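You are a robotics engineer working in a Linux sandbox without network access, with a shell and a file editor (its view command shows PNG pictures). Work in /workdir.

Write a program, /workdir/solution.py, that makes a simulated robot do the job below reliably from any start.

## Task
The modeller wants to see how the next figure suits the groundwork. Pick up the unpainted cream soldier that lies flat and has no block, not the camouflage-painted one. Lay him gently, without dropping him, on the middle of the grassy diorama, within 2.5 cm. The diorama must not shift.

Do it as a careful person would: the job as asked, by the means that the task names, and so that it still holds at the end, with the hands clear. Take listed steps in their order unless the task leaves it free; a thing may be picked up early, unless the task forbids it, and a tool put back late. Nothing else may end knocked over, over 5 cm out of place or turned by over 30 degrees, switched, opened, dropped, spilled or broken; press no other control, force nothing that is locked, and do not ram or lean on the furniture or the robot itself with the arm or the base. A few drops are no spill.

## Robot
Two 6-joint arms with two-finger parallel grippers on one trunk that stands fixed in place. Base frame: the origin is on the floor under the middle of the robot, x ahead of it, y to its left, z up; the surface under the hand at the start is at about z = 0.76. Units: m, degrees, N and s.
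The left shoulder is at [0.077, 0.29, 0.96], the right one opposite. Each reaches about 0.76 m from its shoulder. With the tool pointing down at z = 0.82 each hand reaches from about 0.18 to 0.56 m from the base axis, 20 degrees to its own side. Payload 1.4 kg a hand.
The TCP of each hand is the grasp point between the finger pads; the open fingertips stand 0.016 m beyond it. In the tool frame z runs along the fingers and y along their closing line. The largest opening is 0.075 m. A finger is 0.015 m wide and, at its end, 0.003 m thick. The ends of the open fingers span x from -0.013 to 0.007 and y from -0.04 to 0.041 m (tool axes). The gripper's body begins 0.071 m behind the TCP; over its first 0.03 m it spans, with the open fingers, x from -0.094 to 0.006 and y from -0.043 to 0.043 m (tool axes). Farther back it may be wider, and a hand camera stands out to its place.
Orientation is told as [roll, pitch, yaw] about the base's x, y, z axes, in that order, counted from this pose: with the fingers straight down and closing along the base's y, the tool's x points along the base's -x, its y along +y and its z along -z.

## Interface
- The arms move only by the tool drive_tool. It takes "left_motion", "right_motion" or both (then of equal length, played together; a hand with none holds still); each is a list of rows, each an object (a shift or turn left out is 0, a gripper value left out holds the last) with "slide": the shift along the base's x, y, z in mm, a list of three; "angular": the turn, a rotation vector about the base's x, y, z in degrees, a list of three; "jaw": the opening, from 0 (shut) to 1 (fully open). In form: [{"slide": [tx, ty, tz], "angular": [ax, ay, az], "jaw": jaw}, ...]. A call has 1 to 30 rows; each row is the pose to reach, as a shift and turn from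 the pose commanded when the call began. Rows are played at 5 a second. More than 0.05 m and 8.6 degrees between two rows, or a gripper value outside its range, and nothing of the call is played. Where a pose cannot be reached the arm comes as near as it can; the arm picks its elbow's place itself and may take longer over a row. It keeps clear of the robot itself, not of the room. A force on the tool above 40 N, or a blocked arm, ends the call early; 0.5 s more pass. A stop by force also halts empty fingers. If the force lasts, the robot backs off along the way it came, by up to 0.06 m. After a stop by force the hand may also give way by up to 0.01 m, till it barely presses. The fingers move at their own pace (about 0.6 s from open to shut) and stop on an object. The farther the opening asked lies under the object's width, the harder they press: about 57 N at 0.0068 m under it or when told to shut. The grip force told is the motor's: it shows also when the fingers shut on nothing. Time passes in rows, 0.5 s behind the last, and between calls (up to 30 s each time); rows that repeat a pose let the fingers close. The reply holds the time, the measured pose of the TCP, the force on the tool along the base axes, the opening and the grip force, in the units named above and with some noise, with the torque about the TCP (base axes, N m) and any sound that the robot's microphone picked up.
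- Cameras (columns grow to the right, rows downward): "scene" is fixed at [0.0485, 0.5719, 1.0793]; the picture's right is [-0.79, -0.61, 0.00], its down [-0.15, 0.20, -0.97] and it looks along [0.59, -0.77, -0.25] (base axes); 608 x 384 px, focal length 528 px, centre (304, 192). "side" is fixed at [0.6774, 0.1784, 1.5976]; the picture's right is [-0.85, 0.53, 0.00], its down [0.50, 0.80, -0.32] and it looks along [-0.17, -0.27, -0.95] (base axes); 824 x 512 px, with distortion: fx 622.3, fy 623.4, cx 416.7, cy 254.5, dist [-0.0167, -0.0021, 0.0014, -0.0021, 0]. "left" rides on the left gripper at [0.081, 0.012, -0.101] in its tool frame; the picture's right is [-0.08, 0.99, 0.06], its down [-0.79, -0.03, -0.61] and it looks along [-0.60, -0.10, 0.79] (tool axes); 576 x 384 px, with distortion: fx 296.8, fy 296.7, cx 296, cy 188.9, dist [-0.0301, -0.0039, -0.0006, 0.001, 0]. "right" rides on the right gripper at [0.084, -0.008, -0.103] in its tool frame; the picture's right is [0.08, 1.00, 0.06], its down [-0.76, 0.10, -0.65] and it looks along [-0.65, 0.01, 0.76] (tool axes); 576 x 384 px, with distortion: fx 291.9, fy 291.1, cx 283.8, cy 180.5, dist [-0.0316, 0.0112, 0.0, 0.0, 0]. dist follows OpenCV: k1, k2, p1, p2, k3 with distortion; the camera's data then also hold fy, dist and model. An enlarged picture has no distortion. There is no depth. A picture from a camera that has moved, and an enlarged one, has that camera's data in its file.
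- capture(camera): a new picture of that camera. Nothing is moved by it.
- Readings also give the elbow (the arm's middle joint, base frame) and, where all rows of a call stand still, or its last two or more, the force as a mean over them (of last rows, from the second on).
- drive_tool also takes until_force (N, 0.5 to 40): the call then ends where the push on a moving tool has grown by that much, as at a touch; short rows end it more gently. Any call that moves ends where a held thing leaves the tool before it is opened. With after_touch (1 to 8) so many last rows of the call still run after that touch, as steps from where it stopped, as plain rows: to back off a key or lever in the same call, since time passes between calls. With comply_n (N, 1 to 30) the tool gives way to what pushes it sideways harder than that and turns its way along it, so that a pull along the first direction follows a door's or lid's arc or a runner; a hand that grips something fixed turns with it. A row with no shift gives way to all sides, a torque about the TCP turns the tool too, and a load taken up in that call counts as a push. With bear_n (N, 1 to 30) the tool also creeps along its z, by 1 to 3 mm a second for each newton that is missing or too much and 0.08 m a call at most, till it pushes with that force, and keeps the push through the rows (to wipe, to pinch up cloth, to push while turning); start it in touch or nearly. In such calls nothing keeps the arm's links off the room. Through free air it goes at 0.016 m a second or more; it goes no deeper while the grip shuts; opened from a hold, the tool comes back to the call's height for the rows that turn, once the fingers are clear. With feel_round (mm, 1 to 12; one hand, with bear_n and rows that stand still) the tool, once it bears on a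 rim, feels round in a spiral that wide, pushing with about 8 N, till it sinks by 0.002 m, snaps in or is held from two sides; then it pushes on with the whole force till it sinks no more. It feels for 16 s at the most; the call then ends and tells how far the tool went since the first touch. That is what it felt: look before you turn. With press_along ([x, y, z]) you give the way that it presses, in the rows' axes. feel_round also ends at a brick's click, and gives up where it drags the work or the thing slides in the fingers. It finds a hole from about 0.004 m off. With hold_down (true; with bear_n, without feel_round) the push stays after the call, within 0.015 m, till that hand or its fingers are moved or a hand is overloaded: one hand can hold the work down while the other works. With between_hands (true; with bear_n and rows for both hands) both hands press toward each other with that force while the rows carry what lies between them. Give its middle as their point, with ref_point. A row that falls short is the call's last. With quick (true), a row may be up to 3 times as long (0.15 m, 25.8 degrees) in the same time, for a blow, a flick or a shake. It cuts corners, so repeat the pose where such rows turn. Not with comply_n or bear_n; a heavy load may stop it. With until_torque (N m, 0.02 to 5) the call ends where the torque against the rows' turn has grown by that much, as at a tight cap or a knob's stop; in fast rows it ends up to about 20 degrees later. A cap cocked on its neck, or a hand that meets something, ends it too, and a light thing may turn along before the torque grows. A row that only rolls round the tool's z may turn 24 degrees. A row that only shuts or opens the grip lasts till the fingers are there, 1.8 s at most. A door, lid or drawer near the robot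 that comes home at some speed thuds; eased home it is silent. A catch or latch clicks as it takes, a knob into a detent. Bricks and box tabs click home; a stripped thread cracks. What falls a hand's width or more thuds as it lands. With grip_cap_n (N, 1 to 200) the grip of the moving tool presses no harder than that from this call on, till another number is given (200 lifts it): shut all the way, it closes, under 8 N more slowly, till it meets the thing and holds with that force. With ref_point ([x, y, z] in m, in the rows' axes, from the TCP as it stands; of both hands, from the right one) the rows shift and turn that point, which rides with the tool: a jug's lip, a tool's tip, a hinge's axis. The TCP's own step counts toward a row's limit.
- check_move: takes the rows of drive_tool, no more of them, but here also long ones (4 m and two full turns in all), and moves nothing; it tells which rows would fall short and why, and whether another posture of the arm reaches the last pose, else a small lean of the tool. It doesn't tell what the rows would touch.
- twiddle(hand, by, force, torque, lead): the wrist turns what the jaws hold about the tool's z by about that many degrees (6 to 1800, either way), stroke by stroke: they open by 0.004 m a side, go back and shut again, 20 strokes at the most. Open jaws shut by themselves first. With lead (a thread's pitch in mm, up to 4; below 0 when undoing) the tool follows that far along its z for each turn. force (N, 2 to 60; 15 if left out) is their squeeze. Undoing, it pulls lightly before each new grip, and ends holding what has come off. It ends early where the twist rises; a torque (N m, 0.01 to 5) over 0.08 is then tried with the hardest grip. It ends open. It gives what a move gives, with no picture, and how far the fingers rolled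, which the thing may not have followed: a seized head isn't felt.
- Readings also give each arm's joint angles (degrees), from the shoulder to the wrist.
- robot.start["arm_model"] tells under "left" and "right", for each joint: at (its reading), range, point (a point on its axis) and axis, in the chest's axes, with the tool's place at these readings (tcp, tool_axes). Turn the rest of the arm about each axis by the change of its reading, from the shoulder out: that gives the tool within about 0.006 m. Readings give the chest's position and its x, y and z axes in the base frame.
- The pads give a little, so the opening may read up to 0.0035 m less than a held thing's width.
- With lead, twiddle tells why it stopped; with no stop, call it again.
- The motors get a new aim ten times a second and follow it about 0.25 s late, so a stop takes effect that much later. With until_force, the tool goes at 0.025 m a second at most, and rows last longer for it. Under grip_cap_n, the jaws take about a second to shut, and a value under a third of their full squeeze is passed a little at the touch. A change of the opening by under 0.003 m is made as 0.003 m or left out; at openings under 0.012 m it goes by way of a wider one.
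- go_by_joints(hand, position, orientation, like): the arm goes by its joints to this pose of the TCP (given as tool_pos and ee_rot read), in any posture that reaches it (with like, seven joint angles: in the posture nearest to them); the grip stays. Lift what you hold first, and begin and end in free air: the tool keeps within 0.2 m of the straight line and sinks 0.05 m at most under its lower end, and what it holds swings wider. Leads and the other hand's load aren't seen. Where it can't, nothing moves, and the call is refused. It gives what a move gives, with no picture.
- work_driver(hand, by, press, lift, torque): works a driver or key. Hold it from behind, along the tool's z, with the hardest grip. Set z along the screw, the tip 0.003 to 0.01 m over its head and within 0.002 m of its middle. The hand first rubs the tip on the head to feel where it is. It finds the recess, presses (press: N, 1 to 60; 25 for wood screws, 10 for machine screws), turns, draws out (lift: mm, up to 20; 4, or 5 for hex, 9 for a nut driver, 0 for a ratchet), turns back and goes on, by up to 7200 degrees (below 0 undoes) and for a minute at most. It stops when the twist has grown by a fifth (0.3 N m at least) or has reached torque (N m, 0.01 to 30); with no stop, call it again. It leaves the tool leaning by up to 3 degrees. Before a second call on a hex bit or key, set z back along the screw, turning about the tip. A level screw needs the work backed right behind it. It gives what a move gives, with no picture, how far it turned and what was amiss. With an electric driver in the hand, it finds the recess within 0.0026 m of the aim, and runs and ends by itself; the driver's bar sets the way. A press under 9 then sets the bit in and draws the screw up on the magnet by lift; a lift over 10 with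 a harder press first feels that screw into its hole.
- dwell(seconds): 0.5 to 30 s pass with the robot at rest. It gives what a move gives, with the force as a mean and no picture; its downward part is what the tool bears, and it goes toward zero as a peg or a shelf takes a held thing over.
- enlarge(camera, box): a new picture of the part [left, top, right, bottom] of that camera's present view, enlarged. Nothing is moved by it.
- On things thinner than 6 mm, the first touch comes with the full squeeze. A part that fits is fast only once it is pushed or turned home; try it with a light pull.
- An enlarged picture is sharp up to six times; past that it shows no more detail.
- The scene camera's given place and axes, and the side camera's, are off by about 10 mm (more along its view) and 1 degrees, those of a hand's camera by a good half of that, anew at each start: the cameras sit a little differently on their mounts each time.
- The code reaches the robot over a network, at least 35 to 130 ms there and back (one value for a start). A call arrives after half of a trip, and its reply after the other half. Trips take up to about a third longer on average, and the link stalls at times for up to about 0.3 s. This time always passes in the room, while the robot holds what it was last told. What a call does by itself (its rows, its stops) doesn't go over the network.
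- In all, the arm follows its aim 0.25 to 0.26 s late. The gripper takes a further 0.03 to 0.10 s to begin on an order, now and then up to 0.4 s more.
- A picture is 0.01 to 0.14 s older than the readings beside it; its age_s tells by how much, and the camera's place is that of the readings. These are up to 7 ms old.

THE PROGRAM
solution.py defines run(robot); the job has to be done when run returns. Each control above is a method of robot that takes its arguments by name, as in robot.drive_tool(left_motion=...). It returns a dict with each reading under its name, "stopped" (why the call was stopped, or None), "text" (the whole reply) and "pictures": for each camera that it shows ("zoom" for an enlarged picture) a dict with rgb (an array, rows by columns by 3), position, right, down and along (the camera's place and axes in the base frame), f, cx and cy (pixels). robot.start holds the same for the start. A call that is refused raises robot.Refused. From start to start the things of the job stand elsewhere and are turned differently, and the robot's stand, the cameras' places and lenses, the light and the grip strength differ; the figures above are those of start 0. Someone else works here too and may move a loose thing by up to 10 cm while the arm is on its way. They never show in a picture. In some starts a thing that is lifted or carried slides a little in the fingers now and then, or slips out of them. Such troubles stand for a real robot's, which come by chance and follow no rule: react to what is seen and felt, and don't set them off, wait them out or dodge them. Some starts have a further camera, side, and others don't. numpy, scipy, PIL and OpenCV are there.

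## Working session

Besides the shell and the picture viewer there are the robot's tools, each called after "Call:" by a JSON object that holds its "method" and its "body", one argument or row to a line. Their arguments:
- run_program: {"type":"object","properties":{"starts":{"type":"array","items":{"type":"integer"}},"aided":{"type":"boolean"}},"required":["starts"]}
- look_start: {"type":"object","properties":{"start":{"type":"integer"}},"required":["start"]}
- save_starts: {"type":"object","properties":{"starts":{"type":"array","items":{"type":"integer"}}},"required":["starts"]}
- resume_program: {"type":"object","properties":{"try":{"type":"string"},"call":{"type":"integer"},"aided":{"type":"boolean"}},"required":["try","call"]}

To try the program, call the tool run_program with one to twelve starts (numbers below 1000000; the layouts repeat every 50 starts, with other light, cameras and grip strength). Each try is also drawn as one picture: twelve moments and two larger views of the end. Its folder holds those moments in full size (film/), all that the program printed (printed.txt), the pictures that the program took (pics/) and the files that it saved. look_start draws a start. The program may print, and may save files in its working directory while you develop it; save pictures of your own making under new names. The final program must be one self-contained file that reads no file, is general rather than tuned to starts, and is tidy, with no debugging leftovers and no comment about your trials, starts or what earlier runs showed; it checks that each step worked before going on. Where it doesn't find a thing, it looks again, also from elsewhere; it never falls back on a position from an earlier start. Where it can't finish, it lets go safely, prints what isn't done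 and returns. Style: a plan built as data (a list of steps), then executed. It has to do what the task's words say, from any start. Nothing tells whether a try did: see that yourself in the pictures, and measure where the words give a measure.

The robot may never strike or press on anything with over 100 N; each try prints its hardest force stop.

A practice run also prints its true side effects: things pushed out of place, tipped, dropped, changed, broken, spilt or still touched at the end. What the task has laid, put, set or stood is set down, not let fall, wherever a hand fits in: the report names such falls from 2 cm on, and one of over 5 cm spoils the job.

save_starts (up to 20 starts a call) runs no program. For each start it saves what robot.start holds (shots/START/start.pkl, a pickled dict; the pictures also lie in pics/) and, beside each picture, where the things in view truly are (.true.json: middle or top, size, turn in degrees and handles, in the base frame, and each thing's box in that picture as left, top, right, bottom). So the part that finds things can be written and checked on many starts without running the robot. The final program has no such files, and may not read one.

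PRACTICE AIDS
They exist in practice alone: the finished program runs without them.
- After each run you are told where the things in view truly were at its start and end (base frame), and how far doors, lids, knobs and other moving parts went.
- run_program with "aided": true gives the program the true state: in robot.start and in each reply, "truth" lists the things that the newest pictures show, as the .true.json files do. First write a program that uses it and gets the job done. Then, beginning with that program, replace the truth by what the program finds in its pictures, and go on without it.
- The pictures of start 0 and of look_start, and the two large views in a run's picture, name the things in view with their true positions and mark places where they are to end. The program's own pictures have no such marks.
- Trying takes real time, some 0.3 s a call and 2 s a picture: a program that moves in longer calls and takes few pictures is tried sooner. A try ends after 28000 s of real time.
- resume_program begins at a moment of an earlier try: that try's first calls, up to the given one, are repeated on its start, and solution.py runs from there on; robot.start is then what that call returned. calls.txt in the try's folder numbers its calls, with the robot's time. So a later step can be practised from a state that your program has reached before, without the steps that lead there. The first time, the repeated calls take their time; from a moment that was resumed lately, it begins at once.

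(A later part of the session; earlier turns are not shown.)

Call:
{"method": "run_program", "body": {
  "starts": [450,500,463,460,478,464,470,483,492,466,458,453],
  "aided": true
}}

```text
start 450: the program ran to its end; ended at 220 s after 97 calls; force stops 0; side effects: none; picture: runs/022_start450/film.png
truly, at the start (base frame, m): unpainted figurine middle [0.657, -0.081, 0.768], turned -93.0 degrees; grassy diorama middle [0.616, 0.11, 0.771], turned 86.0 degrees; decal water dish middle [0.497, -0.368, 0.773], turned -75.0 degrees; sand decal sheet middle [0.638, -0.173, 0.763], its own corners [[0.576, -0.112, 0.763], [0.566, -0.219, 0.763], [0.702, -0.232, 0.763], [0.711, -0.141, 0.763]], 100% lying open; green decal sheet middle [0.664, -0.188, 0.764], its own corners [[0.596, -0.117, 0.765], [0.584, -0.242, 0.765], [0.732, -0.257, 0.764], [0.745, -0.132, 0.764]], 100% lying open; blue paper towel middle [0.669, -0.039, 0.763], its own corners [[0.572, 0.248, 0.763], [0.518, -0.301, 0.763], [0.748, -0.324, 0.763], [0.831, 0.222, 0.763]], 100% lying open
truly, at the end (base frame, m): unpainted figurine middle [0.601, 0.097, 0.782], turned -59.0 degrees; grassy diorama middle [0.616, 0.11, 0.771], turned 86.0 degrees; decal water dish middle [0.497, -0.368, 0.773], turned -75.0 degrees; sand decal sheet middle [0.638, -0.173, 0.763], its own corners [[0.576, -0.112, 0.763], [0.566, -0.219, 0.763], [0.702, -0.232, 0.763], [0.711, -0.141, 0.763]], 100% lying open; green decal sheet middle [0.664, -0.188, 0.764], its own corners [[0.596, -0.117, 0.765], [0.584, -0.242, 0.765], [0.732, -0.257, 0.764], [0.745, -0.132, 0.764]], 100% lying open; blue paper towel middle [0.669, -0.039, 0.763], its own corners [[0.572, 0.248, 0.763],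 [0.518, -0.301, 0.763], [0.748, -0.324, 0.763], [0.831, 0.222, 0.763]], 100% lying open
truly, parts that move: tank crew box lid turns from 0 (shut) to 170 (open) degrees: -0 at the start, -0 to -0 on the way, -0 at the end
Could not yet grip him: the fingers did not get hold of him.
The soldier lies 1.8 cm from the middle of the diorama. cpu 60

start 500: the program ran to its end; ended at 157 s after 77 calls; force stops 0; side effects: none; picture: runs/022_start500/film.png
truly, at the start (base frame, m): unpainted figurine middle [0.657, -0.081, 0.768], turned -93.0 degrees; grassy diorama middle [0.616, 0.11, 0.771], turned 86.0 degrees; water warmer switch middle [0.511, -0.48, 0.782], turned to -7.0 degrees (shut -7.0, open 7.0); decal water dish middle [0.497, -0.368, 0.773], turned -75.0 degrees; water warmer middle [0.557, -0.51, 0.769], turned -96.0 degrees; square beech plinth middle [0.508, -0.643, 0.771], turned -146.0 degrees; blue paper towel middle [0.669, -0.039, 0.763], its own corners [[0.572, 0.248, 0.763], [0.518, -0.301, 0.763], [0.748, -0.324, 0.763], [0.831, 0.223, 0.763]], 100% lying open; mixing cup middle [0.63, -0.419, 0.778], turned -67.0 degrees; red round paint brush middle [0.659, 0.314, 0.762], turned -5.0 degrees
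truly, at the end (base frame, m): unpainted figurine middle [0.607, 0.099, 0.782], turned -58.0 degrees; grassy diorama middle [0.617, 0.11, 0.771], turned 86.0 degrees; decal water dish middle [0.497, -0.368, 0.773], turned -75.0 degrees; sand decal sheet middle [0.638, -0.173, 0.763], its own corners [[0.576, -0.112, 0.763], [0.566, -0.219, 0.763], [0.702, -0.232, 0.763], [0.711, -0.141, 0.763]], 100% lying open; green decal sheet middle [0.664, -0.188, 0.764], its own corners [[0.596, -0.117, 0.765], [0.584, -0.242, 0.765], [0.732, -0.257, 0.764], [0.745, -0.132, 0.764]], 100% lying open; blue paper towel middle [0.669, -0.039, 0.763], its own corners [[0.572, 0.248, 0.763], [0.518, -0.301, 0.763], [0.748, -0.324, 0.763], [0.831, 0.223, 0.763]], 100% lying open
truly, parts that move: water warmer switch turns from -7 (shut) to 7 (open) degrees: -7 at the start, -7 to -7 on the way, -7 at the end; tank crew box lid turns from 0 (shut) to 170 (open) degrees: -0 at the start, -0 to -0 on the way, -0 at the end
The soldier lies 1.3 cm from the middle of the diorama. cpu 43

start 463: the program ran to its end; ended at 248 s after 132 calls; force stops 0; side effects: none; picture: runs/022_start463/film.png
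truly, at the start (base frame, m): unpainted figurine middle [0.593, -0.094, 0.771], turned -92.0 degrees; grassy diorama middle [0.615, 0.128, 0.774], turned -84.0 degrees; water warmer switch middle [0.455, -0.497, 0.785], turned to -7.0 degrees (shut -7.0, open 7.0); decal water dish middle [0.456, -0.384, 0.776], turned -102.0 degrees; water warmer middle [0.502, -0.525, 0.773], turned -94.0 degrees; red round paint brush middle [0.586, 0.301, 0.766], turned -4.0 degrees; square beech plinth middle [0.433, -0.676, 0.774], turned -108.0 degrees; blue mop dusting brush middle [0.588, 0.326, 0.767], turned -4.0 degrees; black flat pigment brush middle [0.59, 0.351, 0.766], turned -5.0 degrees; mixing cup middle [0.583, -0.434, 0.781], turned -107.0 degrees; blue paper towel middle [0.604, -0.052, 0.766], its own corners [[0.501, 0.233, 0.766], [0.458, -0.317, 0.766], [0.689, -0.335, 0.766], [0.761, 0.213, 0.766]], 100% lying open; yellow liner brush middle [0.602, 0.408, 0.765], turned -14.0 degrees; green craft mat middle [0.684, -0.031, 0.764], turned -94.0 degrees; sanding block middle [0.452, -0.777, 0.778], turned -4.0 degrees; wooden stirrer middle [0.642, -0.415, 0.764], turned -64.0 degrees; sand decal sheet middle [0.575, -0.187, 0.767], its own corners [[0.513, -0.127, 0.767], [0.504, -0.234, 0.767], [0.641, -0.244, 0.767], [0.648, -0.153, 0.767]], 100% lying open
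truly, at the end (base frame, m): unpainted figurine middle [0.614, 0.126, 0.785], turned -115.0 degrees; grassy diorama middle [0.615, 0.128, 0.774], turned -84.0 degrees; sand decal sheet middle [0.575, -0.187, 0.767], its own corners [[0.513, -0.127, 0.767], [0.504, -0.234, 0.767], [0.641, -0.244, 0.767], [0.648, -0.153, 0.767]], 100% lying open; green decal sheet middle [0.602, -0.201, 0.767], its own corners [[0.532, -0.132, 0.768], [0.523, -0.257, 0.768], [0.672, -0.269, 0.768], [0.681, -0.143, 0.768]], 100% lying open; decal water dish middle [0.456, -0.384, 0.776], turned -102.0 degrees; blue paper towel middle [0.604, -0.052, 0.766], its own corners [[0.501, 0.233, 0.766], [0.458, -0.317, 0.766], [0.689, -0.335, 0.766], [0.761, 0.213, 0.766]], 100% lying open; camouflaged figurine middle [0.676, -0.122, 0.798], turned -134.0 degrees; tank crew box lid middle [0.75, -0.166, 0.879], turned to -0.0 degrees (shut 0.0, open 170.0); red round paint brush middle [0.586, 0.301, 0.766], turned -4.0 degrees
truly, parts that move: water warmer switch turns from -7 (shut) to 7 (open) degrees: -7 at the start, -7 to -7 on the way, -7 at the end; tank crew box lid turns from 0 (shut) to 170 (open) degrees: -0 at the start, -0 to -0 on the way, -0 at the end
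Could not yet see him lie on the middle: he is 9.4 cm from the middle and has yet to be laid on it.
The soldier lies 0.1 cm from the middle of the diorama. cpu 63

start 460: the program ran to its end; ended at 148 s after 66 calls; force stops 0; side effects: none; picture: runs/022_start460/film.png
truly, at the start (base frame, m): unpainted figurine middle [0.516, -0.128, 0.765], turned -91.0 degrees; grassy diorama middle [0.526, 0.057, 0.768], turned 88.0 degrees; water warmer switch middle [0.382, -0.532, 0.779], turned to -7.0 degrees (shut -7.0, open 7.0); decal water dish middle [0.422, -0.442, 0.77], turned -133.0 degrees; water warmer middle [0.43, -0.561, 0.767], turned -94.0 degrees; red round paint brush middle [0.504, 0.266, 0.76], turned -3.0 degrees; blue paper towel middle [0.526, -0.086, 0.76], its own corners [[0.42, 0.198, 0.76], [0.384, -0.353, 0.76], [0.615, -0.368, 0.76], [0.68, 0.18, 0.76]], 100% lying open; square beech plinth middle [0.403, -0.693, 0.768], turned -35.0 degrees; blue mop dusting brush middle [0.525, 0.289, 0.761], turned -2.0 degrees; mixing cup middle [0.532, -0.42, 0.775], turned -74.0 degrees; yellow liner brush middle [0.461, 0.371, 0.759], turned 0.0 degrees; black flat pigment brush middle [0.527, 0.334, 0.76], turned -5.0 degrees; green craft mat middle [0.606, -0.065, 0.758], turned -94.0 degrees; wooden stirrer middle [0.583, -0.446, 0.758], turned -82.0 degrees; sand decal sheet middle [0.499, -0.222, 0.761], its own corners [[0.436, -0.162, 0.761], [0.429, -0.269, 0.761], [0.566, -0.278, 0.761], [0.572, -0.187, 0.761]], 100% lying open; camouflaged figurine middle [0.6, -0.155, 0.792], turned -133.0 degrees
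truly, at the end (base frame, m): unpainted figurine middle [0.522, 0.052, 0.779], turned -52.0 degrees; grassy diorama middle [0.526, 0.057, 0.768], turned 88.0 degrees; sand decal sheet middle [0.499, -0.222, 0.761], its own corners [[0.436, -0.162, 0.761], [0.429, -0.269, 0.761], [0.566, -0.278, 0.761], [0.572, -0.187, 0.761]], 100% lying open; blue paper towel middle [0.526, -0.086, 0.76], its own corners [[0.42, 0.198, 0.76], [0.384, -0.353, 0.76], [0.615, -0.368, 0.76], [0.68, 0.18, 0.76]], 100% lying open; green decal sheet middle [0.526, -0.235, 0.761], its own corners [[0.456, -0.167, 0.762], [0.447, -0.292, 0.762], [0.596, -0.302, 0.761], [0.605, -0.177, 0.761]], 100% lying open; camouflaged figurine middle [0.6, -0.155, 0.792], turned -133.0 degrees; red round paint brush middle [0.504, 0.266, 0.76], turned -3.0 degrees; tank crew box lid middle [0.674, -0.199, 0.869], turned to -0.0 degrees (shut 0.0, open 170.0); yellow liner brush middle [0.461, 0.371, 0.759], turned 0.0 degrees; green craft mat middle [0.606, -0.065, 0.758], turned -94.0 degrees; blue mop dusting brush middle [0.525, 0.289, 0.761], turned -2.0 degrees; black flat pigment brush middle [0.527, 0.334, 0.76], turned -5.0 degrees; rust jar lid middle [0.672, -0.11, 0.797], turned -92.0 degrees; tank crew box middle [0.675, -0.2, 0.814], turned -108.0 degrees; dry mud jar lid middle [0.679, -0.071, 0.797], turned -97.0 degrees; right turret hatch middle [0.571, 0.434, 0.825], turned to -0.0 degrees (shut 0.0, open 110.0)
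truly, parts that move: water warmer switch turns from -7 (shut) to 7 (open) degrees: -7 at the start, -7 to -7 on the way, -7 at the end; tank crew box lid turns from 0 (shut) to 170 (open) degrees: -0 at the start, -0 to -0 on the way, -0 at the end; right turret hatch turns from 0 (shut) to 110 (open) degrees: -0 at the start, -0 to -0 on the way, -0 at the end; left turret hatch turns from 0 (shut) to 110 (open) degrees: -0 at the start, -0 to -0 on the way, -0 at the end
The soldier lies 0.6 cm from the middle of the diorama. cpu 45

start 478: the program ran to its end; ended at 145 s after 67 calls; force stops 0; side effects: none; picture: runs/022_start478/film.png
truly, at the start (base frame, m): unpainted figurine middle [0.548, -0.137, 0.764], turned -85.0 degrees; grassy diorama middle [0.509, 0.049, 0.767], turned 149.0 degrees; red round paint brush middle [0.516, 0.257, 0.759], turned 2.0 degrees; blue mop dusting brush middle [0.492, 0.279, 0.76], turned 3.0 degrees; black flat pigment brush middle [0.491, 0.304, 0.759], turned 2.0 degrees; decal water dish middle [0.429, -0.459, 0.769], turned -37.0 degrees; yellow liner brush middle [0.465, 0.357, 0.758], turned -10.0 degrees; water warmer switch middle [0.461, -0.554, 0.778], turned to -7.0 degrees (shut -7.0, open 7.0); water warmer middle [0.511, -0.576, 0.766], turned -87.0 degrees; blue paper towel middle [0.554, -0.094, 0.759], its own corners [[0.417, 0.176, 0.759], [0.442, -0.375, 0.759], [0.673, -0.365, 0.759], [0.677, 0.188, 0.759]], 100% lying open; model tank middle [0.523, 0.477, 0.777], turned -2.0 degrees; green craft mat middle [0.63, -0.064, 0.757], turned -87.0 degrees; softener cap middle [0.733, 0.055, 0.807], turned -84.0 degrees; dark earth jar lid middle [0.705, -0.015, 0.796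], turned -80.0 degrees; square beech plinth middle [0.488, -0.721, 0.767], turned -76.0 degrees; rinsing jar middle [0.716, 0.322, 0.791], turned -124.0 degrees
truly, at the end (base frame, m): unpainted figurine middle [0.508, 0.045, 0.778], turned -51.0 degrees; grassy diorama middle [0.509, 0.049, 0.767], turned 149.0 degrees; blue paper towel middle [0.554, -0.094, 0.759], its own corners [[0.417, 0.176, 0.759], [0.442, -0.375, 0.759], [0.673, -0.365, 0.759], [0.677, 0.188, 0.759]], 100% lying open; sand decal sheet middle [0.542, -0.232, 0.76], its own corners [[0.473, -0.18, 0.76], [0.477, -0.287, 0.76], [0.614, -0.28, 0.76], [0.61, -0.189, 0.76]], 100% lying open; black flat pigment brush middle [0.491, 0.304, 0.759], turned 2.0 degrees; green decal sheet middle [0.57, -0.242, 0.76], its own corners [[0.493, -0.182, 0.761], [0.498, -0.308, 0.761], [0.648, -0.301, 0.761], [0.642, -0.175, 0.761]], 100% lying open; blue mop dusting brush middle [0.492, 0.279, 0.76], turned 3.0 degrees; yellow liner brush middle [0.465, 0.357, 0.758], turned -10.0 degrees; red round paint brush middle [0.516, 0.257, 0.759], turned 2.0 degrees; camouflaged figurine middle [0.634, -0.155, 0.791], turned -127.0 degrees; green craft mat middle [0.63, -0.064, 0.757], turned -87.0 degrees; tank crew box lid middle [0.713, -0.19, 0.869], turned to -0.0 degrees (shut 0.0, open 170.0); rust jar lid middle [0.702, -0.102, 0.796], turned -85.0 degrees; dry mud jar lid middle [0.704, -0.062, 0.796], turned -90.0 degrees; tank crew box middle [0.715, -0.19, 0.814], turned -102.0 degrees
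truly, parts that move: water warmer switch turns from -7 (shut) to 7 (open) degrees: -7 at the start, -7 to -7 on the way, -7 at the end; tank crew box lid turns from 0 (shut) to 170 (open) degrees: -0 at the start, -0 to -0 on the way, -0 at the end; right turret hatch turns from 0 (shut) to 110 (open) degrees: -0 at the start, -0 to -0 on the way, -0 at the end; tank turret turns from 0 (shut) to 90 (open) degrees: -0 at the start, -0 to -0 on the way, -0 at the end; left turret hatch turns from 0 (shut) to 110 (open) degrees: -0 at the start, -0 to -0 on the way, -0 at the end
The soldier lies 0.3 cm from the middle of the diorama. cpu 41

start 464: the program ran to its end; ended at 142 s after 68 calls; force stops 0; side effects: none; picture: runs/022_start464/film.png
truly, at the start (base frame, m): unpainted figurine middle [0.553, -0.047, 0.763], turned -89.0 degrees; grassy diorama middle [0.538, 0.08, 0.766], turned 178.0 degrees; sand decal sheet middle [0.539, -0.14, 0.758], its own corners [[0.474, -0.083, 0.758], [0.47, -0.189, 0.758], [0.607, -0.195, 0.758], [0.61, -0.103, 0.758]], 100% lying open; decal water dish middle [0.411, -0.358, 0.768], turned -101.0 degrees; green decal sheet middle [0.566, -0.153, 0.759], its own corners [[0.494, -0.086, 0.76], [0.489, -0.212, 0.76], [0.638, -0.218, 0.759], [0.643, -0.092, 0.759]], 100% lying open; blue paper towel middle [0.562, -0.004, 0.758], its own corners [[0.449, 0.277, 0.758], [0.427, -0.275, 0.758], [0.658, -0.284, 0.758], [0.709, 0.266, 0.758]], 100% lying open; water warmer switch middle [0.43, -0.454, 0.777], turned to -7.0 degrees (shut -7.0, open 7.0); camouflaged figurine middle [0.637, -0.071, 0.789], turned -132.0 degrees; red round paint brush middle [0.531, 0.348, 0.757], turned -2.0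 degrees; blue mop dusting brush middle [0.532, 0.373, 0.759], turned -2.0 degrees; mixing cup middle [0.599, -0.362, 0.773], turned -47.0 degrees; tank crew box lid middle [0.713, -0.113, 0.868], turned to -0.0 degrees (shut 0.0, open 170.0); green craft mat middle [0.641, 0.02, 0.756], turned -92.0 degrees; water warmer middle [0.478, -0.481, 0.764], turned -92.0 degrees; tank crew box middle [0.714, -0.114, 0.813], turned -107.0 degrees
truly, at the end (base frame, m): unpainted figurine middle [0.54, 0.081, 0.775], turned -53.0 degrees; grassy diorama middle [0.538, 0.08, 0.766], turned 178.0 degrees; sand decal sheet middle [0.539, -0.14, 0.758], its own corners [[0.474, -0.083, 0.758], [0.47, -0.189, 0.758], [0.607, -0.195, 0.758], [0.61, -0.103, 0.758]], 100% lying open; green decal sheet middle [0.566, -0.153, 0.759], its own corners [[0.494, -0.086, 0.76], [0.489, -0.212, 0.76], [0.638, -0.218, 0.759], [0.643, -0.092, 0.759]], 100% lying open; decal water dish middle [0.411, -0.358, 0.768], turned -101.0 degrees; blue paper towel middle [0.562, -0.004, 0.758], its own corners [[0.449, 0.277, 0.758], [0.427, -0.275, 0.758], [0.658, -0.284, 0.758], [0.709, 0.266, 0.758]], 100% lying open; camouflaged figurine middle [0.637, -0.071, 0.789], turned -132.0 degrees; tank crew box lid middle [0.713, -0.113, 0.868], turned to -0.0 degrees (shut 0.0, open 170.0); red round paint brush middle [0.531, 0.348, 0.757], turned -2.0 degrees; blue mop dusting brush middle [0.532, 0.373, 0.759], turned -2.0 degrees; water warmer switch middle [0.43, -0.454, 0.777], turned to -7.0 degrees (shut -7.0, open 7.0); tank crew box middle [0.714, -0.114, 0.813], turned -107.0 degrees; green craft mat middle [0.641, 0.02, 0.756], turned -92.0 degrees; mixing cup middle [0.599, -0.362, 0.773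], turned -47.0 degrees
truly, parts that move: water warmer switch turns from -7 (shut) to 7 (open) degrees: -7 at the start, -7 to -7 on the way, -7 at the end; tank crew box lid turns from 0 (shut) to 170 (open) degrees: -0 at the start, -0 to -0 on the way, -0 at the end
The soldier lies 0.0 cm from the middle of the diorama. cpu 43

start 470: the program ran to its end; ended at 144 s after 67 calls; force stops 0; side effects: none; picture: runs/022_start470/film.png
truly, at the start (base frame, m): unpainted figurine middle [0.504, -0.165, 0.763], turned -94.0 degrees; grassy diorama middle [0.481, 0.022, 0.766], turned -118.0 degrees; water warmer switch middle [0.351, -0.561, 0.777], turned to -7.0 degrees (shut -7.0, open 7.0); water warmer middle [0.397, -0.592, 0.765], turned -97.0 degrees; decal water dish middle [0.398, -0.457, 0.768], turned -104.0 degrees; square beech plinth middle [0.422, -0.738, 0.766], turned -129.0 degrees; mixing cup middle [0.522, -0.454, 0.773], turned -88.0 degrees; wooden stirrer middle [0.571, -0.486, 0.756], turned -85.0 degrees; sanding block middle [0.337, -0.841, 0.77], turned -7.0 degrees; paint mixer switch middle [0.629, -0.503, 0.787], turned to -7.0 degrees (shut -7.0, open 7.0); blue paper towel middle [0.517, -0.122, 0.758], its own corners [[0.425, 0.166, 0.758], [0.361, -0.382, 0.758], [0.591, -0.409, 0.758], [0.684, 0.136, 0.758]], 100% lying open; red round paint brush middle [0.513, 0.231, 0.758], turned -6.0 degrees; sand decal sheet middle [0.483, -0.256, 0.759], its own corners [[0.423, -0.194, 0.759], [0.41, -0.3, 0.759], [0.547, -0.316, 0.759], [0.557, -0.225, 0.759]], 100% lying open; green decal sheet middle [0.509, -0.271, 0.759], its own corners [[0.442, -0.199, 0.76], [0.428, -0.324, 0.76], [0.576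, -0.342, 0.759], [0.591, -0.217, 0.759]], 100% lying open; rubber cup of the paint mixer middle [0.678, -0.509, 0.825], slid to -0.0 (shut 0.0, open 0.003); blue mop dusting brush middle [0.516, 0.255, 0.759], turned -7.0 degrees
truly, at the end (base frame, m): unpainted figurine middle [0.479, 0.018, 0.776], turned -49.0 degrees; grassy diorama middle [0.481, 0.022, 0.766], turned -118.0 degrees; blue paper towel middle [0.517, -0.122, 0.758], its own corners [[0.425, 0.166, 0.758], [0.361, -0.382, 0.758], [0.591, -0.409, 0.758], [0.684, 0.136, 0.758]], 100% lying open; sand decal sheet middle [0.483, -0.256, 0.759], its own corners [[0.423, -0.194, 0.759], [0.41, -0.3, 0.759], [0.547, -0.316, 0.759], [0.557, -0.225, 0.759]], 100% lying open; green decal sheet middle [0.509, -0.271, 0.759], its own corners [[0.442, -0.199, 0.76], [0.428, -0.324, 0.76], [0.576, -0.342, 0.759], [0.591, -0.217, 0.759]], 100% lying open; camouflaged figurine middle [0.587, -0.195, 0.79], turned -136.0 degrees; tank crew box lid middle [0.658, -0.243, 0.871], turned to -0.0 degrees (shut 0.0, open 170.0); green craft mat middle [0.597, -0.105, 0.756], turned -97.0 degrees; red round paint brush middle [0.513, 0.231, 0.758], turned -6.0 degrees; black flat pigment brush middle [0.518, 0.28, 0.758], turned -8.0 degrees; blue mop dusting brush middle [0.516, 0.255, 0.759], turned -7.0 degrees; rust jar lid middle [0.662, -0.154, 0.795], turned -95.0 degrees; tank crew box middle [0.66, -0.243, 0.815], turned -111.0 degrees; dry mud jar lid middle [0.671, -0.115, 0.795], turned -100.0 degrees; yellow liner brush middle [0.528, 0.322, 0.757], turned -20.0 degrees; rust pigment jar middle [0.663, -0.154, 0.774], turned -95.0 degrees
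truly, parts that move: water warmer switch turns from -7 (shut) to 7 (open) degrees: -7 at the start, -7 to -7 on the way, -7 at the end; paint mixer switch turns from -7 (shut) to 7 (open) degrees: -7 at the start, -7 to -7 on the way, -7 at the end; rubber cup of the paint mixer slides from 0 (shut) to 3 (open) mm: -0 at the start, -0 to -0 on the way, -0 at the end; tank crew box lid turns from 0 (shut) to 170 (open) degrees: -0 at the start, -0 to -0 on the way, -0 at the end
The soldier lies 0.5 cm from the middle of the diorama. cpu 41

start 483: the program ran to its end; ended at 144 s after 65 calls; force stops 0; side effects: none; picture: runs/022_start483/film.png
truly, at the start (base frame, m): unpainted figurine middle [0.612, -0.137, 0.771], turned -83.0 degrees; grassy diorama middle [0.579, 0.112, 0.774], turned -87.0 degrees; sand decal sheet middle [0.609, -0.232, 0.767], its own corners [[0.538, -0.182, 0.767], [0.546, -0.289, 0.767], [0.683, -0.278, 0.767], [0.676, -0.187, 0.767]], 100% lying open; blue paper towel middle [0.616, -0.094, 0.766], its own corners [[0.471, 0.172, 0.766], [0.514, -0.378, 0.766], [0.744, -0.361, 0.766], [0.731, 0.192, 0.766]], 100% lying open; green decal sheet middle [0.637, -0.241, 0.767], its own corners [[0.558, -0.184, 0.768], [0.568, -0.309, 0.768], [0.717, -0.298, 0.767], [0.707, -0.172, 0.767]], 100% lying open; red round paint brush middle [0.545, 0.252, 0.765], turned 5.0 degrees; blue mop dusting brush middle [0.543, 0.277, 0.767], turned 4.0 degrees; black flat pigment brush middle [0.541, 0.302, 0.766], turned 3.0 degrees; camouflaged figurine middle [0.699, -0.152, 0.798], turned -125.0 degrees; yellow liner brush middle [0.511, 0.35, 0.765], turned -12.0 degrees; green craft mat middle [0.692, -0.061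, 0.764], turned -86.0 degrees; decal water dish middle [0.569, -0.456, 0.776], turned -95.0 degrees; tank crew box lid middle [0.779, -0.185, 0.883], turned to -0.0 degrees (shut 0.0, open 170.0); rust jar lid middle [0.765, -0.097, 0.802], turned -84.0 degrees; tank crew box middle [0.78, -0.185, 0.824], turned -100.0 degrees; rust pigment jar middle [0.766, -0.097, 0.782], turned -84.0 degrees
truly, at the end (base frame, m): unpainted figurine middle [0.582, 0.12, 0.784], turned -57.0 degrees; grassy diorama middle [0.578, 0.112, 0.774], turned -87.0 degrees; blue paper towel middle [0.616, -0.094, 0.766], its own corners [[0.471, 0.172, 0.766], [0.514, -0.378, 0.766], [0.744, -0.361, 0.766], [0.731, 0.192, 0.766]], 100% lying open; sand decal sheet middle [0.609, -0.232, 0.767], its own corners [[0.538, -0.182, 0.767], [0.546, -0.289, 0.767], [0.683, -0.278, 0.767], [0.676, -0.187, 0.767]], 100% lying open; red round paint brush middle [0.545, 0.252, 0.765], turned 5.0 degrees; black flat pigment brush middle [0.541, 0.302, 0.766], turned 3.0 degrees; yellow liner brush middle [0.511, 0.35, 0.765], turned -12.0 degrees; blue mop dusting brush middle [0.543, 0.277, 0.767], turned 4.0 degrees; green decal sheet middle [0.637, -0.241, 0.767], its own corners [[0.558, -0.184, 0.768], [0.568, -0.309, 0.768], [0.717, -0.298, 0.767], [0.707, -0.172, 0.767]], 100% lying open; camouflaged figurine middle [0.699, -0.152, 0.798], turned -125.0 degrees
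truly, parts that move: tank crew box lid turns from 0 (shut) to 170 (open) degrees: -0 at the start, -0 to -0 on the way, -0 at the end
The soldier lies 0.5 cm from the middle of the diorama. cpu 42

start 492: the program ran to its end; ended at 147 s after 63 calls; force stops 0; side effects: none; picture: runs/022_start492/film.png
truly, at the start (base frame, m): unpainted figurine middle [0.605, -0.13, 0.759], turned -82.0 degrees; grassy diorama middle [0.572, 0.119, 0.762], turned -89.0 degrees; red round paint brush middle [0.535, 0.258, 0.754], turned 5.0 degrees; black flat pigment brush middle [0.506, 0.313, 0.755], turned 0.0 degrees; blue paper towel middle [0.609, -0.087, 0.755], its own corners [[0.462, 0.178, 0.755], [0.508, -0.372, 0.755], [0.739, -0.353, 0.755], [0.722, 0.2, 0.755]], 100% lying open; blue mop dusting brush middle [0.533, 0.283, 0.756], turned 5.0 degrees; sand decal sheet middle [0.602, -0.225, 0.755], its own corners [[0.531, -0.176, 0.755], [0.54, -0.282, 0.755], [0.677, -0.271, 0.755], [0.669, -0.179, 0.755]], 100% lying open; yellow liner brush middle [0.497, 0.379, 0.753], turned -7.0 degrees; green decal sheet middle [0.631, -0.234, 0.755], its own corners [[0.552, -0.177, 0.756], [0.562, -0.302, 0.756], [0.711, -0.29, 0.756], [0.7, -0.165, 0.756]], 100% lying open; camouflaged figurine middle [0.692, -0.144, 0.786], turned -125.0 degrees; green craft mat middle [0.685, -0.054, 0.753], turned -85.0 degrees
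truly, at the end (base frame, m): unpainted figurine middle [0.571, 0.125, 0.772], turned -53.0 degrees; grassy diorama middle [0.57, 0.119, 0.762], turned -89.0 degrees; blue paper towel middle [0.609, -0.087, 0.755], its own corners [[0.462, 0.178, 0.755], [0.508, -0.372, 0.755], [0.739, -0.353, 0.755], [0.722, 0.2, 0.755]], 100% lying open; black flat pigment brush middle [0.506, 0.313, 0.755], turned 0.0 degrees; sand decal sheet middle [0.602, -0.225, 0.755], its own corners [[0.531, -0.176, 0.755], [0.54, -0.282, 0.755], [0.677, -0.271, 0.755], [0.669, -0.179, 0.755]], 100% lying open; red round paint brush middle [0.535, 0.258, 0.754], turned 5.0 degrees; blue mop dusting brush middle [0.533, 0.283, 0.756], turned 5.0 degrees; yellow liner brush middle [0.497, 0.379, 0.753], turned -7.0 degrees; green decal sheet middle [0.631, -0.234, 0.755], its own corners [[0.552, -0.177, 0.756], [0.562, -0.302, 0.756], [0.711, -0.29, 0.756], [0.7, -0.165, 0.756]], 100% lying open; camouflaged figurine middle [0.692, -0.144, 0.786], turned -125.0 degrees
truly, parts that move: right turret hatch turns from 0 (shut) to 110 (open) degrees: -0 at the start, -0 to -0 on the way, -0 at the end; tank turret turns from 0 (shut) to 90 (open) degrees: -0 at the start, -0 to -0 on the way, -0 at the end; tank crew box lid turns from 0 (shut) to 170 (open) degrees: -0 at the start, -0 to -0 on the way, -0 at the end
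The soldier lies 0.4 cm from the middle of the diorama. cpu 42

start 466: the program ran to its end; ended at 141 s after 64 calls; force stops 0; side effects: none; picture: runs/022_start466/film.png
truly, at the start (base frame, m): unpainted figurine middle [0.585, -0.103, 0.769], turned -83.0 degrees; grassy diorama middle [0.577, 0.117, 0.771], turned -88.0 degrees; red round paint brush middle [0.523, 0.286, 0.763], turned 4.0 degrees; blue mop dusting brush middle [0.521, 0.311, 0.765], turned 4.0 degrees; black flat pigment brush middle [0.519, 0.336, 0.764], turned 3.0 degrees; yellow liner brush middle [0.499, 0.361, 0.763], turned 3.0 degrees; sand decal sheet middle [0.581, -0.198, 0.764], its own corners [[0.511, -0.148, 0.764], [0.518, -0.254, 0.764], [0.654, -0.245, 0.764], [0.649, -0.154, 0.764]], 100% lying open; green decal sheet middle [0.609, -0.208, 0.764], its own corners [[0.531, -0.149, 0.765], [0.539, -0.275, 0.765], [0.688, -0.265, 0.765], [0.68, -0.14, 0.765]], 100% lying open; decal water dish middle [0.471, -0.417, 0.774], turned -117.0 degrees; blue paper towel middle [0.59, -0.06, 0.764], its own corners [[0.448, 0.207, 0.764], [0.484, -0.343, 0.764], [0.715, -0.328, 0.764], [0.708, 0.224, 0.764]], 100% lying open; camouflaged figurine middle [0.672, -0.119, 0.795], turned -126.0 degrees; right turret hatch middle [0.576, 0.46, 0.829], turned to -0.0 degrees (shut 0.0, open 110.0); tank turret middle [0.58, 0.476, 0.818], turned to -0.0 degrees (shut 0.0, open 90.0); green craft mat middle [0.666, -0.028, 0.762], turned -86.0 degrees; left turret hatch middle [0.577, 0.492, 0.829], turned to -0.0 degrees (shut 0.0, open 110.0); model tank middle [0.581, 0.476, 0.782], turned -2.0 degrees
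truly, at the end (base frame, m): unpainted figurine middle [0.579, 0.12, 0.784], turned -56.0 degrees; grassy diorama middle [0.577, 0.116, 0.771], turned -88.0 degrees; sand decal sheet middle [0.581, -0.198, 0.764], its own corners [[0.511, -0.148, 0.764], [0.518, -0.254, 0.764], [0.654, -0.245, 0.764], [0.649, -0.154, 0.764]], 100% lying open; blue paper towel middle [0.59, -0.06, 0.764], its own corners [[0.448, 0.207, 0.764], [0.484, -0.343, 0.764], [0.715, -0.328, 0.764], [0.708, 0.224, 0.764]], 100% lying open; red round paint brush middle [0.523, 0.286, 0.763], turned 4.0 degrees; green decal sheet middle [0.609, -0.208, 0.764], its own corners [[0.531, -0.149, 0.765], [0.539, -0.275, 0.765], [0.688, -0.265, 0.765], [0.68, -0.14, 0.765]], 100% lying open; black flat pigment brush middle [0.519, 0.336, 0.764], turned 3.0 degrees; yellow liner brush middle [0.499, 0.361, 0.763], turned 3.0 degrees; blue mop dusting brush middle [0.521, 0.311, 0.765], turned 4.0 degrees; camouflaged figurine middle [0.672, -0.119, 0.795], turned -126.0 degrees; decal water dish middle [0.471, -0.417, 0.774], turned -117.0 degrees; green craft mat middle [0.666, -0.028, 0.762], turned -86.0 degrees; tank crew box lid middle [0.751, -0.153, 0.872], turned to -0.0 degrees (shut 0.0, open 170.0); right turret hatch middle [0.576, 0.46, 0.829], turned to -0.0 degrees (shut 0.0, open 110.0)
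truly, parts that move: right turret hatch turns from 0 (shut) to 110 (open) degrees: -0 at the start, -0 to -0 on the way, -0 at the end; tank turret turns from 0 (shut) to 90 (open) degrees: -0 at the start, -0 to -0 on the way, -0 at the end; left turret hatch turns from 0 (shut) to 110 (open) degrees: -0 at the start, -0 to -0 on the way, -0 at the end; water warmer switch turns from -7 (shut) to 7 (open) degrees: -7 at the start, -7 to -7 on the way, -7 at the end; tank crew box lid turns from 0 (shut) to 170 (open) degrees: -0 at the start, -0 to -0 on the way, -0 at the end
The soldier lies 0.4 cm from the middle of the diorama. cpu 40

start 458: the program ran to its end; ended at 140 s after 65 calls; force stops 0; side effects: none; picture: runs/022_start458/film.png
truly, at the start (base frame, m): unpainted figurine middle [0.526, -0.189, 0.767], turned -90.0 degrees; grassy diorama middle [0.47, 0.06, 0.769], turned -94.0 degrees; sand decal sheet middle [0.51, -0.282, 0.762], its own corners [[0.447, -0.224, 0.762], [0.441, -0.331, 0.762], [0.578, -0.338, 0.762], [0.583, -0.246, 0.762]], 100% lying open; green decal sheet middle [0.537, -0.295, 0.762], its own corners [[0.466, -0.228, 0.763], [0.46, -0.354, 0.763], [0.609, -0.361, 0.763], [0.616, -0.236, 0.763]], 100% lying open; blue paper towel middle [0.535, -0.146, 0.762], its own corners [[0.425, 0.136, 0.762], [0.397, -0.415, 0.762], [0.628, -0.427, 0.762], [0.685, 0.123, 0.762]], 100% lying open; camouflaged figurine middle [0.61, -0.214, 0.793], turned -132.0 degrees; red round paint brush middle [0.509, 0.206, 0.761], turned -2.0 degrees; decal water dish middle [0.447, -0.489, 0.772], turned -61.0 degrees; tank crew box lid middle [0.685, -0.257, 0.873], turned to -0.0 degrees (shut 0.0,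 open 170.0); green craft mat middle [0.615, -0.124, 0.76], turned -93.0 degrees; blue mop dusting brush middle [0.514, 0.249, 0.763], turned -12.0 degrees; tank crew box middle [0.686, -0.257, 0.817], turned -108.0 degrees; rust jar lid middle [0.682, -0.168, 0.798], turned -91.0 degrees; black flat pigment brush middle [0.538, 0.281, 0.762], turned -10.0 degrees; dry mud jar lid middle [0.689, -0.129, 0.798], turned -96.0 degrees; rust pigment jar middle [0.684, -0.168, 0.778], turned -91.0 degrees
truly, at the end (base frame, m): unpainted figurine middle [0.472, 0.065, 0.78], turned -53.0 degrees; grassy diorama middle [0.47, 0.06, 0.769], turned -93.0 degrees; blue paper towel middle [0.535, -0.146, 0.762], its own corners [[0.425, 0.136, 0.762], [0.397, -0.415, 0.762], [0.628, -0.427, 0.762], [0.685, 0.123, 0.762]], 100% lying open; sand decal sheet middle [0.51, -0.282, 0.762], its own corners [[0.447, -0.224, 0.762], [0.441, -0.331, 0.762], [0.578, -0.338, 0.762], [0.583, -0.246, 0.762]], 100% lying open; red round paint brush middle [0.509, 0.206, 0.761], turned -2.0 degrees; camouflaged figurine middle [0.61, -0.214, 0.793], turned -132.0 degrees; green decal sheet middle [0.537, -0.295, 0.762], its own corners [[0.466, -0.228, 0.763], [0.46, -0.354, 0.763], [0.609, -0.361, 0.763], [0.616, -0.236, 0.763]], 100% lying open; blue mop dusting brush middle [0.514, 0.249, 0.763], turned -12.0 degrees; green craft mat middle [0.615, -0.124, 0.76], turned -93.0 degrees; tank crew box lid middle [0.685, -0.257, 0.873], turned to -0.0 degrees (shut 0.0, open 170.0); black flat pigment brush middle [0.538, 0.281, 0.762], turned -10.0 degrees; yellow liner brush middle [0.506, 0.345, 0.761], turned -28.0 degrees; rust jar lid middle [0.682, -0.168, 0.798], turned -91.0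 degrees; dry mud jar lid middle [0.689, -0.129, 0.798], turned -96.0 degrees; dark earth jar lid middle [0.693, -0.082, 0.798], turned -86.0 degrees; tank crew box middle [0.686, -0.257, 0.817], turned -108.0 degrees
truly, parts that move: tank crew box lid turns from 0 (shut) to 170 (open) degrees: -0 at the start, -0 to -0 on the way, -0 at the end; right turret hatch turns from 0 (shut) to 110 (open) degrees: -0 at the start, -0 to -0 on the way, -0 at the end; turntable switch turns from -7 (shut) to 7 (open) degrees: -7 at the start, -7 to -7 on the way, -7 at the end; tank turret turns from 0 (shut) to 90 (open) degrees: -0 at the start, -0 to -0 on the way, -0 at the end
The soldier lies 0.1 cm from the middle of the diorama. cpu 40

start 453: the program ran to its end; ended at 147 s after 67 calls; force stops 0; side effects: none; picture: runs/022_start453/film.png
truly, at the start (base frame, m): unpainted figurine middle [0.538, -0.043, 0.775], turned -81.0 degrees; grassy diorama middle [0.526, 0.217, 0.778], turned 10.0 degrees; water warmer switch middle [0.476, -0.464, 0.789], turned to -7.0 degrees (shut -7.0, open 7.0); decal water dish middle [0.456, -0.356, 0.78], turned -64.0 degrees; red round paint brush middle [0.46, 0.344, 0.77], turned 7.0 degrees; blue mop dusting brush middle [0.457, 0.369, 0.771], turned 6.0 degrees; black flat pigment brush middle [0.455, 0.394, 0.77], turned 5.0 degrees; water warmer middle [0.527, -0.483, 0.777], turned -84.0 degrees; yellow liner brush middle [0.419, 0.448, 0.769], turned -18.0 degrees; blue paper towel middle [0.541, 0.001, 0.77], its own corners [[0.389, 0.262, 0.77], [0.446, -0.287, 0.77], [0.677, -0.262, 0.77], [0.648, 0.29, 0.77]], 100% lying open; green craft mat middle [0.616, 0.036, 0.768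], turned -84.0 degrees; mixing cup middle [0.617, -0.322, 0.785], turned -71.0 degrees; dark earth jar lid middle [0.687, 0.088, 0.807], turned -77.0 degrees; softener cap middle [0.711, 0.16, 0.818], turned -81.0 degrees; dark earth pigment jar middle [0.689, 0.089, 0.786], turned -77.0 degrees; rinsing jar middle [0.631, 0.43, 0.802], turned -44.0 degrees
truly, at the end (base frame, m): unpainted figurine middle [0.528, 0.213, 0.789], turned -90.0 degrees; grassy diorama middle [0.526, 0.217, 0.778], turned 10.0 degrees; sand decal sheet middle [0.538, -0.137, 0.771], its own corners [[0.466, -0.089, 0.771], [0.477, -0.196, 0.771], [0.613, -0.181, 0.771], [0.603, -0.09, 0.771]], 100% lying open; green decal sheet middle [0.566, -0.146, 0.771], its own corners [[0.486, -0.09, 0.772], [0.499, -0.215, 0.772], [0.647, -0.2, 0.772], [0.634, -0.075, 0.772]], 100% lying open; blue paper towel middle [0.541, 0.001, 0.77], its own corners [[0.389, 0.262, 0.77], [0.446, -0.286, 0.77], [0.677, -0.262, 0.77], [0.648, 0.29, 0.77]], 100% lying open; decal water dish middle [0.456, -0.356, 0.78], turned -64.0 degrees; red round paint brush middle [0.46, 0.344, 0.77], turned 7.0 degrees; camouflaged figurine middle [0.625, -0.055, 0.802], turned -123.0 degrees; blue mop dusting brush middle [0.457, 0.369, 0.771], turned 6.0 degrees; black flat pigment brush middle [0.455, 0.394, 0.77], turned 5.0 degrees; tank crew box lid middle [0.706, -0.085, 0.88], turned to -0.0 degrees (shut 0.0, open 170.0); yellow liner brush middle [0.419, 0.448, 0.769], turned -18.0 degrees; green craft mat middle [0.616, 0.036, 0.768], turned -84.0 degrees; mixing cup middle [0.617, -0.322, 0.785], turned -71.0 degrees; tank crew box middle [0.708, -0.086, 0.825], turned -99.0 degrees; rust jar lid middle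 [0.69, 0.002, 0.807], turned -82.0 degrees
truly, parts that move: water warmer switch turns from -7 (shut) to 7 (open) degrees: -7 at the start, -7 to -7 on the way, -7 at the end; tank crew box lid turns from 0 (shut) to 170 (open) degrees: -0 at the start, -0 to -0 on the way, -0 at the end
The soldier lies 0.3 cm from the middle of the diorama. cpu 41
```

```bash
cd /workdir && python rep.py 022; for s in 492 483 458; do echo == $s; grep -n -A14 -- '-- lay him' runs/022_start$s/out.txt | cut -c1-170; done; grep -B3 -A6 'grip 0.0' runs/022_start450/out.txt | cut -c1-250; grep hold runs/022_start{450,500,463}/out.txt
```

```text
022_start450 ['r42/11', 'r42/9', 'r42/13', 'r42/12'] like ['0.85', '0.82', '0.85', '0.83'] grip [('0.0001', '[-0.5 -2.5  7.3]'), ('0.0126', '[ 2.  -0.2  2.5]')] overs 1 s(n22 min-1.9 end-1.3 e50) s(n13 min-1.1 end-1.1 e51) s(n11 min-2.1 end-2.1 e38) release [0. 1. 1.] off [-15. -13.] moved {}
022_start453 ['l39/-0', 'l36/-2'] like ['0.83', '0.83'] grip [('0.0144', '[ 7.  -1.2  2.8]')] overs 1 s(n17 min-1.7 end-1.4 e58) s(n14 min-1.0 end-1.0 e105) release [ 0.  0. -1.] off [ 2. -4.] moved {}
022_start458 ['r28/-0', 'r28/0'] like ['0.85', '0.83'] grip [('0.0136', '[5.7 0.9 2.2]')] overs 1 s(n17 min-0.6 end-0.6 e90) s(n12 min-0.4 end-0.4 e62) release [-1.  1. -1.] off [2. 5.] moved {}
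022_start460 ['r32/-1', 'r32/-0'] like ['0.85', '0.85', '0.85'] grip [('0.0092', '[ 9.8 -0.2  5.5]')] overs 1 s(n15 min-0.3 end-0.3 e96) s(n13 min-1.0 end-1.0 e56) release [ 1. -1. -2.] off [-4. -5.] moved {}
022_start463 ['r42/0', 'r39/0', 'l36/7', 'l36/8'] like ['0.86', '0.86', '0.82', '0.81'] grip [('0.0129', '[ 3.2 -4.5  4.7]'), ('0.0133', '[7.7 2.3 0.6]')] overs 2 s(n31 min-2.1 end-1.5 e74) s(n12 min-1.1 end-1.1 e45) s(n17 min-0.7 end-0.7 e62) s(n16 min-0.3 end-0.3 e74) release [ 0.  0. -2.] release [ 0.  0. -1.] off [-1. -2.] moved {}
022_start464 ['r36/2', 'r39/2'] like ['0.84', '0.86', '0.86'] grip [('0.0124', '[ 5.  -0.2  1.9]')] overs 1 s(n17 min-0.4 end-0.4 e77) s(n13 min-0.2 end-0.2 e57) release [ 1.  0. -3.] off [2. 1.] moved {}
022_start466 ['r42/6', 'r42/6'] like ['0.84', '0.85'] grip [('0.0132', '[ 3.7 -2.   3.3]')] overs 1 s(n15 min-0.1 end-0.1 e86) s(n13 min-1.0 end-1.0 e41) release [-1.  3.  0.] off [2. 4.] moved {'grassy diorama': [0.0, -1.0, 0.0]}
022_start470 ['r28/-2', 'r28/-3'] like ['0.84', '0.83'] grip [('0.0135', '[ 7.7 -0.9  3.8]')] overs 1 s(n16 min-0.3 end-0.3 e99) s(n15 min-1.4 end-1.4 e76) release [ 0.  0. -1.] off [-2. -4.] moved {}
022_start478 ['r32/4', 'r32/5'] like ['0.86', '0.85'] grip [('0.0125', '[ 7.5 -0.9  2. ]')] overs 1 s(n18 min-0.2 end-0.2 e88) s(n13 min-1.1 end-1.1 e66) release [ 0.  0. -1.] off [-1. -4.] moved {}
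022_start483 ['r42/9', 'r42/9'] like ['0.82', '0.84'] grip [('0.0096', '[ 3.9 -0.5  4.4]')] overs 1 s(n14 min-0.1 end-0.1 e81) s(n15 min-0.2 end-0.2 e38) release [ 0.  2. -4.] off [4. 8.] moved {'grassy diorama': [-1.0, 0.0, 0.0]}
022_start492 ['r42/8', 'r42/9'] like ['0.86', '0.84', '0.85'] grip [('0.0123', '[4.3 1.5 2.9]')] overs 1 s(n16 min-0.5 end-0.5 e82) s(n9 min-0.7 end-0.7 e38) release [ 0.  1. -1.] off [1. 6.] moved {'grassy diorama': [-2.0, 0.0, 0.0]}
022_start500 ['r42/10', 'r42/9'] like ['0.85', '0.82'] grip [('0.0124', '[-0.5 -2.2  2.5]')] overs 1 s(n30 min-2.3 end-1.5 e52) s(n11 min-1.8 end-1.8 e38) release [0. 1. 0.] off [-10. -11.] moved {'grassy diorama': [1.0, 0.0, 0.0]}
== 492
55:-- lay him down
56-   TRUTH 46 unpainted figurine [0.574, 0.124, 0.793] -53.0 86 by [ 0.     0.    -0.002]
57-   TRUTH 47 unpainted figurine [0.574, 0.124, 0.789] -53.0 86 by [ 0.     0.    -0.004]
58-   TRUTH 48 unpainted figurine [0.574, 0.124, 0.784] -53.0 86 by [ 0.     0.    -0.005]
59-   TRUTH 49 unpainted figurine [0.575, 0.124, 0.782] -53.0 86 by [ 0.001  0.    -0.002]
60-   TRUTH 50 unpainted figurine [0.575, 0.124, 0.78] -53.0 86 by [ 0.     0.    -0.002]
61-   TRUTH 51 unpainted figurine [0.575, 0.124, 0.779] -53.0 86 by [ 0.     0.    -0.001]
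62-   TRUTH 52 unpainted figurine [0.574, 0.124, 0.779] -53.0 86 by [-0.001  0.     0.   ]
63-   TRUTH 53 unpainted figurine [0.573, 0.123, 0.774] -54.0 92 by [-0.001 -0.001 -0.005]
64-sink [21.2, 19.0, 14.3, 9.4, 8.3, 6.3, 4.7, 4.3, -0.7] elbow 38.1
65-   TRUTH 54 unpainted figurine [0.573, 0.124, 0.773] -53.0 92 by [ 0.     0.001 -0.001]
66--- take the hand away
67-   TRUTH 55 unpainted figurine [0.571, 0.125, 0.772] -53.0 93 by [-0.002  0.001 -0.001]
68-   TRUTH 55 grassy diorama [0.57, 0.119, 0.762] -89.0 0 by [-0.002  0.     0.   ]
69-   moved right 8 [-0.3 -1.5 -4.9] [40.2 68.5 38.3 27.  91.2  1.2]
== 483
52:-- lay him down
53-   TRUTH 42 unpainted figurine [0.581, 0.118, 0.806] -57.0 85 by [0.001 0.001 0.   ]
54-   TRUTH 43 unpainted figurine [0.581, 0.117, 0.799] -57.0 85 by [ 0.    -0.001 -0.007]
55-   TRUTH 44 unpainted figurine [0.581, 0.118, 0.797] -57.0 85 by [ 0.     0.001 -0.002]
56-   TRUTH 45 unpainted figurine [0.581, 0.118, 0.795] -57.0 85 by [ 0.     0.    -0.002]
57-   TRUTH 46 unpainted figurine [0.581, 0.118, 0.792] -57.0 85 by [ 0.     0.    -0.003]
58-   TRUTH 47 unpainted figurine [0.581, 0.118, 0.791] -57.0 85 by [ 0.     0.    -0.001]
59-   TRUTH 49 unpainted figurine [0.581, 0.118, 0.79] -57.0 85 by [ 0.     0.    -0.001]
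60-   TRUTH 52 unpainted figurine [0.581, 0.118, 0.789] -57.0 85 by [ 0.     0.    -0.001]
61-   TRUTH 55 unpainted figurine [0.582, 0.118, 0.788] -56.0 89 by [ 0.001  0.    -0.001]
62-   TRUTH 55 grassy diorama [0.578, 0.112, 0.774] -87.0 0 by [-0.001  0.     0.   ]
63-sink [18.2, 17.4, 11.1, 8.3, 7.0, 3.8, 3.2, 3.1, 1.7, 1.8, 1.8, 0.4, 0.4, 0.2, -0.2] elbow 38.9
64-   TRUTH 56 unpainted figurine [0.582, 0.12, 0.784] -57.0 93 by [ 0.     0.002 -0.004]
65--- take the hand away
66-   moved right 8 [-0.1 -1.  -5.3] [40.3 67.9 36.5 26.9 91.9  0.1]
== 458
52:-- lay him down
53-   TRUTH 45 unpainted figurine [0.471, 0.063, 0.8] -49.0 90 by [-0.001  0.    -0.003]
54-   TRUTH 46 unpainted figurine [0.472, 0.064, 0.798] -49.0 90 by [ 0.001  0.001 -0.002]
55-   TRUTH 47 unpainted figurine [0.472, 0.064, 0.794] -49.0 90 by [ 0.     0.    -0.004]
56-   TRUTH 48 unpainted figurine [0.472, 0.064, 0.788] -49.0 90 by [ 0.     0.    -0.006]
57-   TRUTH 49 unpainted figurine [0.473, 0.064, 0.787] -49.0 90 by [ 0.001  0.    -0.001]
58-   TRUTH 50 unpainted figurine [0.472, 0.063, 0.784] -49.0 90 by [-0.001 -0.001 -0.003]
59-   TRUTH 51 unpainted figurine [0.473, 0.064, 0.784] -49.0 90 by [0.001 0.001 0.   ]
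60-   TRUTH 52 unpainted figurine [0.472, 0.064, 0.782] -49.0 90 by [-0.001  0.    -0.002]
61-   TRUTH 54 unpainted figurine [0.473, 0.064, 0.782] -49.0 95 by [0.001 0.    0.   ]
62-   TRUTH 55 unpainted figurine [0.473, 0.064, 0.781] -49.0 95 by [ 0.     0.    -0.001]
63-sink [22.9, 18.9, 17.4, 13.2, 7.4, 6.7, 2.9, 3.2, 1.8, 1.6, 0.2, -0.4] elbow 62.1
64-   TRUTH 56 unpainted figurine [0.472, 0.065, 0.78] -53.0 92 by [-0.001  0.001 -0.001]
65--- take the hand away
66-   moved right 9 [-0.4 -1.4 -2.5] [42.  54.5 54.4 44.  88.6 -1.4]
-- grip him
sink [31.7, 28.0, 22.8, 18.0, 12.7, 6.1, 5.9, 5.7, 5.1, 1.9, 1.6, 0.8, 0.8, -1.9, -1.7, -1.7, -1.5, -1.8, -1.8, -1.6, -1.5, -1.3] elbow 50.5
   TRUTH 44 unpainted figurine [0.659, -0.08, 0.767] -90.0 90 by [ 0.002  0.001 -0.001]
grip 0.0001 0.1 [-0.5 -2.5  7.3]
Could not yet grip him: the fingers did not get hold of him.
-- let go
   TRUTH 45 unpainted figurine [0.658, -0.081, 0.767] -90.0 90 by [-0.001 -0.001  0.   ]
   moved right 10 [-0.6 -0.3 -5. ] [22.7 63.4 43.2 31.6 99.8  5.5]
   moved right 21 [1.  1.  2.6] [30.2 12.7 71.6 81.4 98.2 25.2]
-- survey the bench
--
-- grip him
sink [31.4, 26.6, 23.1, 17.5, 14.0, 6.5, 5.4, 5.7, 5.7, 5.1, 2.5, 0.6, -1.1] elbow 51.3
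   TRUTH 72 unpainted figurine [0.659, -0.08, 0.767] -84.0 90 by [0.001 0.001 0.   ]
grip 0.0126 14.6 [ 2.  -0.2  2.5]
-- lift him
   TRUTH 73 unpainted figurine [0.658, -0.08, 0.797] -84.0 91 by [-0.001  0.     0.03 ]
   moved right 5 [-0.6  0.  -4.6] [22.5 65.4 49.1 22.9 97.6  3. ]
-- carry him over the diorama
   pose short 0.018000000000000002 lean 46
   TRUTH 74 unpainted figurine [0.542, 0.043, 0.81] -61.0 104 by [-0.116  0.123  0.013]
runs/022_start450/out.txt:   hold 0.003000000000000013
runs/022_start450/out.txt:Could not yet grip him: the fingers did not get hold of him.
runs/022_start450/out.txt:   hold 0.0029999999999999923
runs/022_start500/out.txt:   hold 0.006
runs/022_start463/out.txt:   hold 0.006
runs/022_start463/out.txt:   hold 0.006
```

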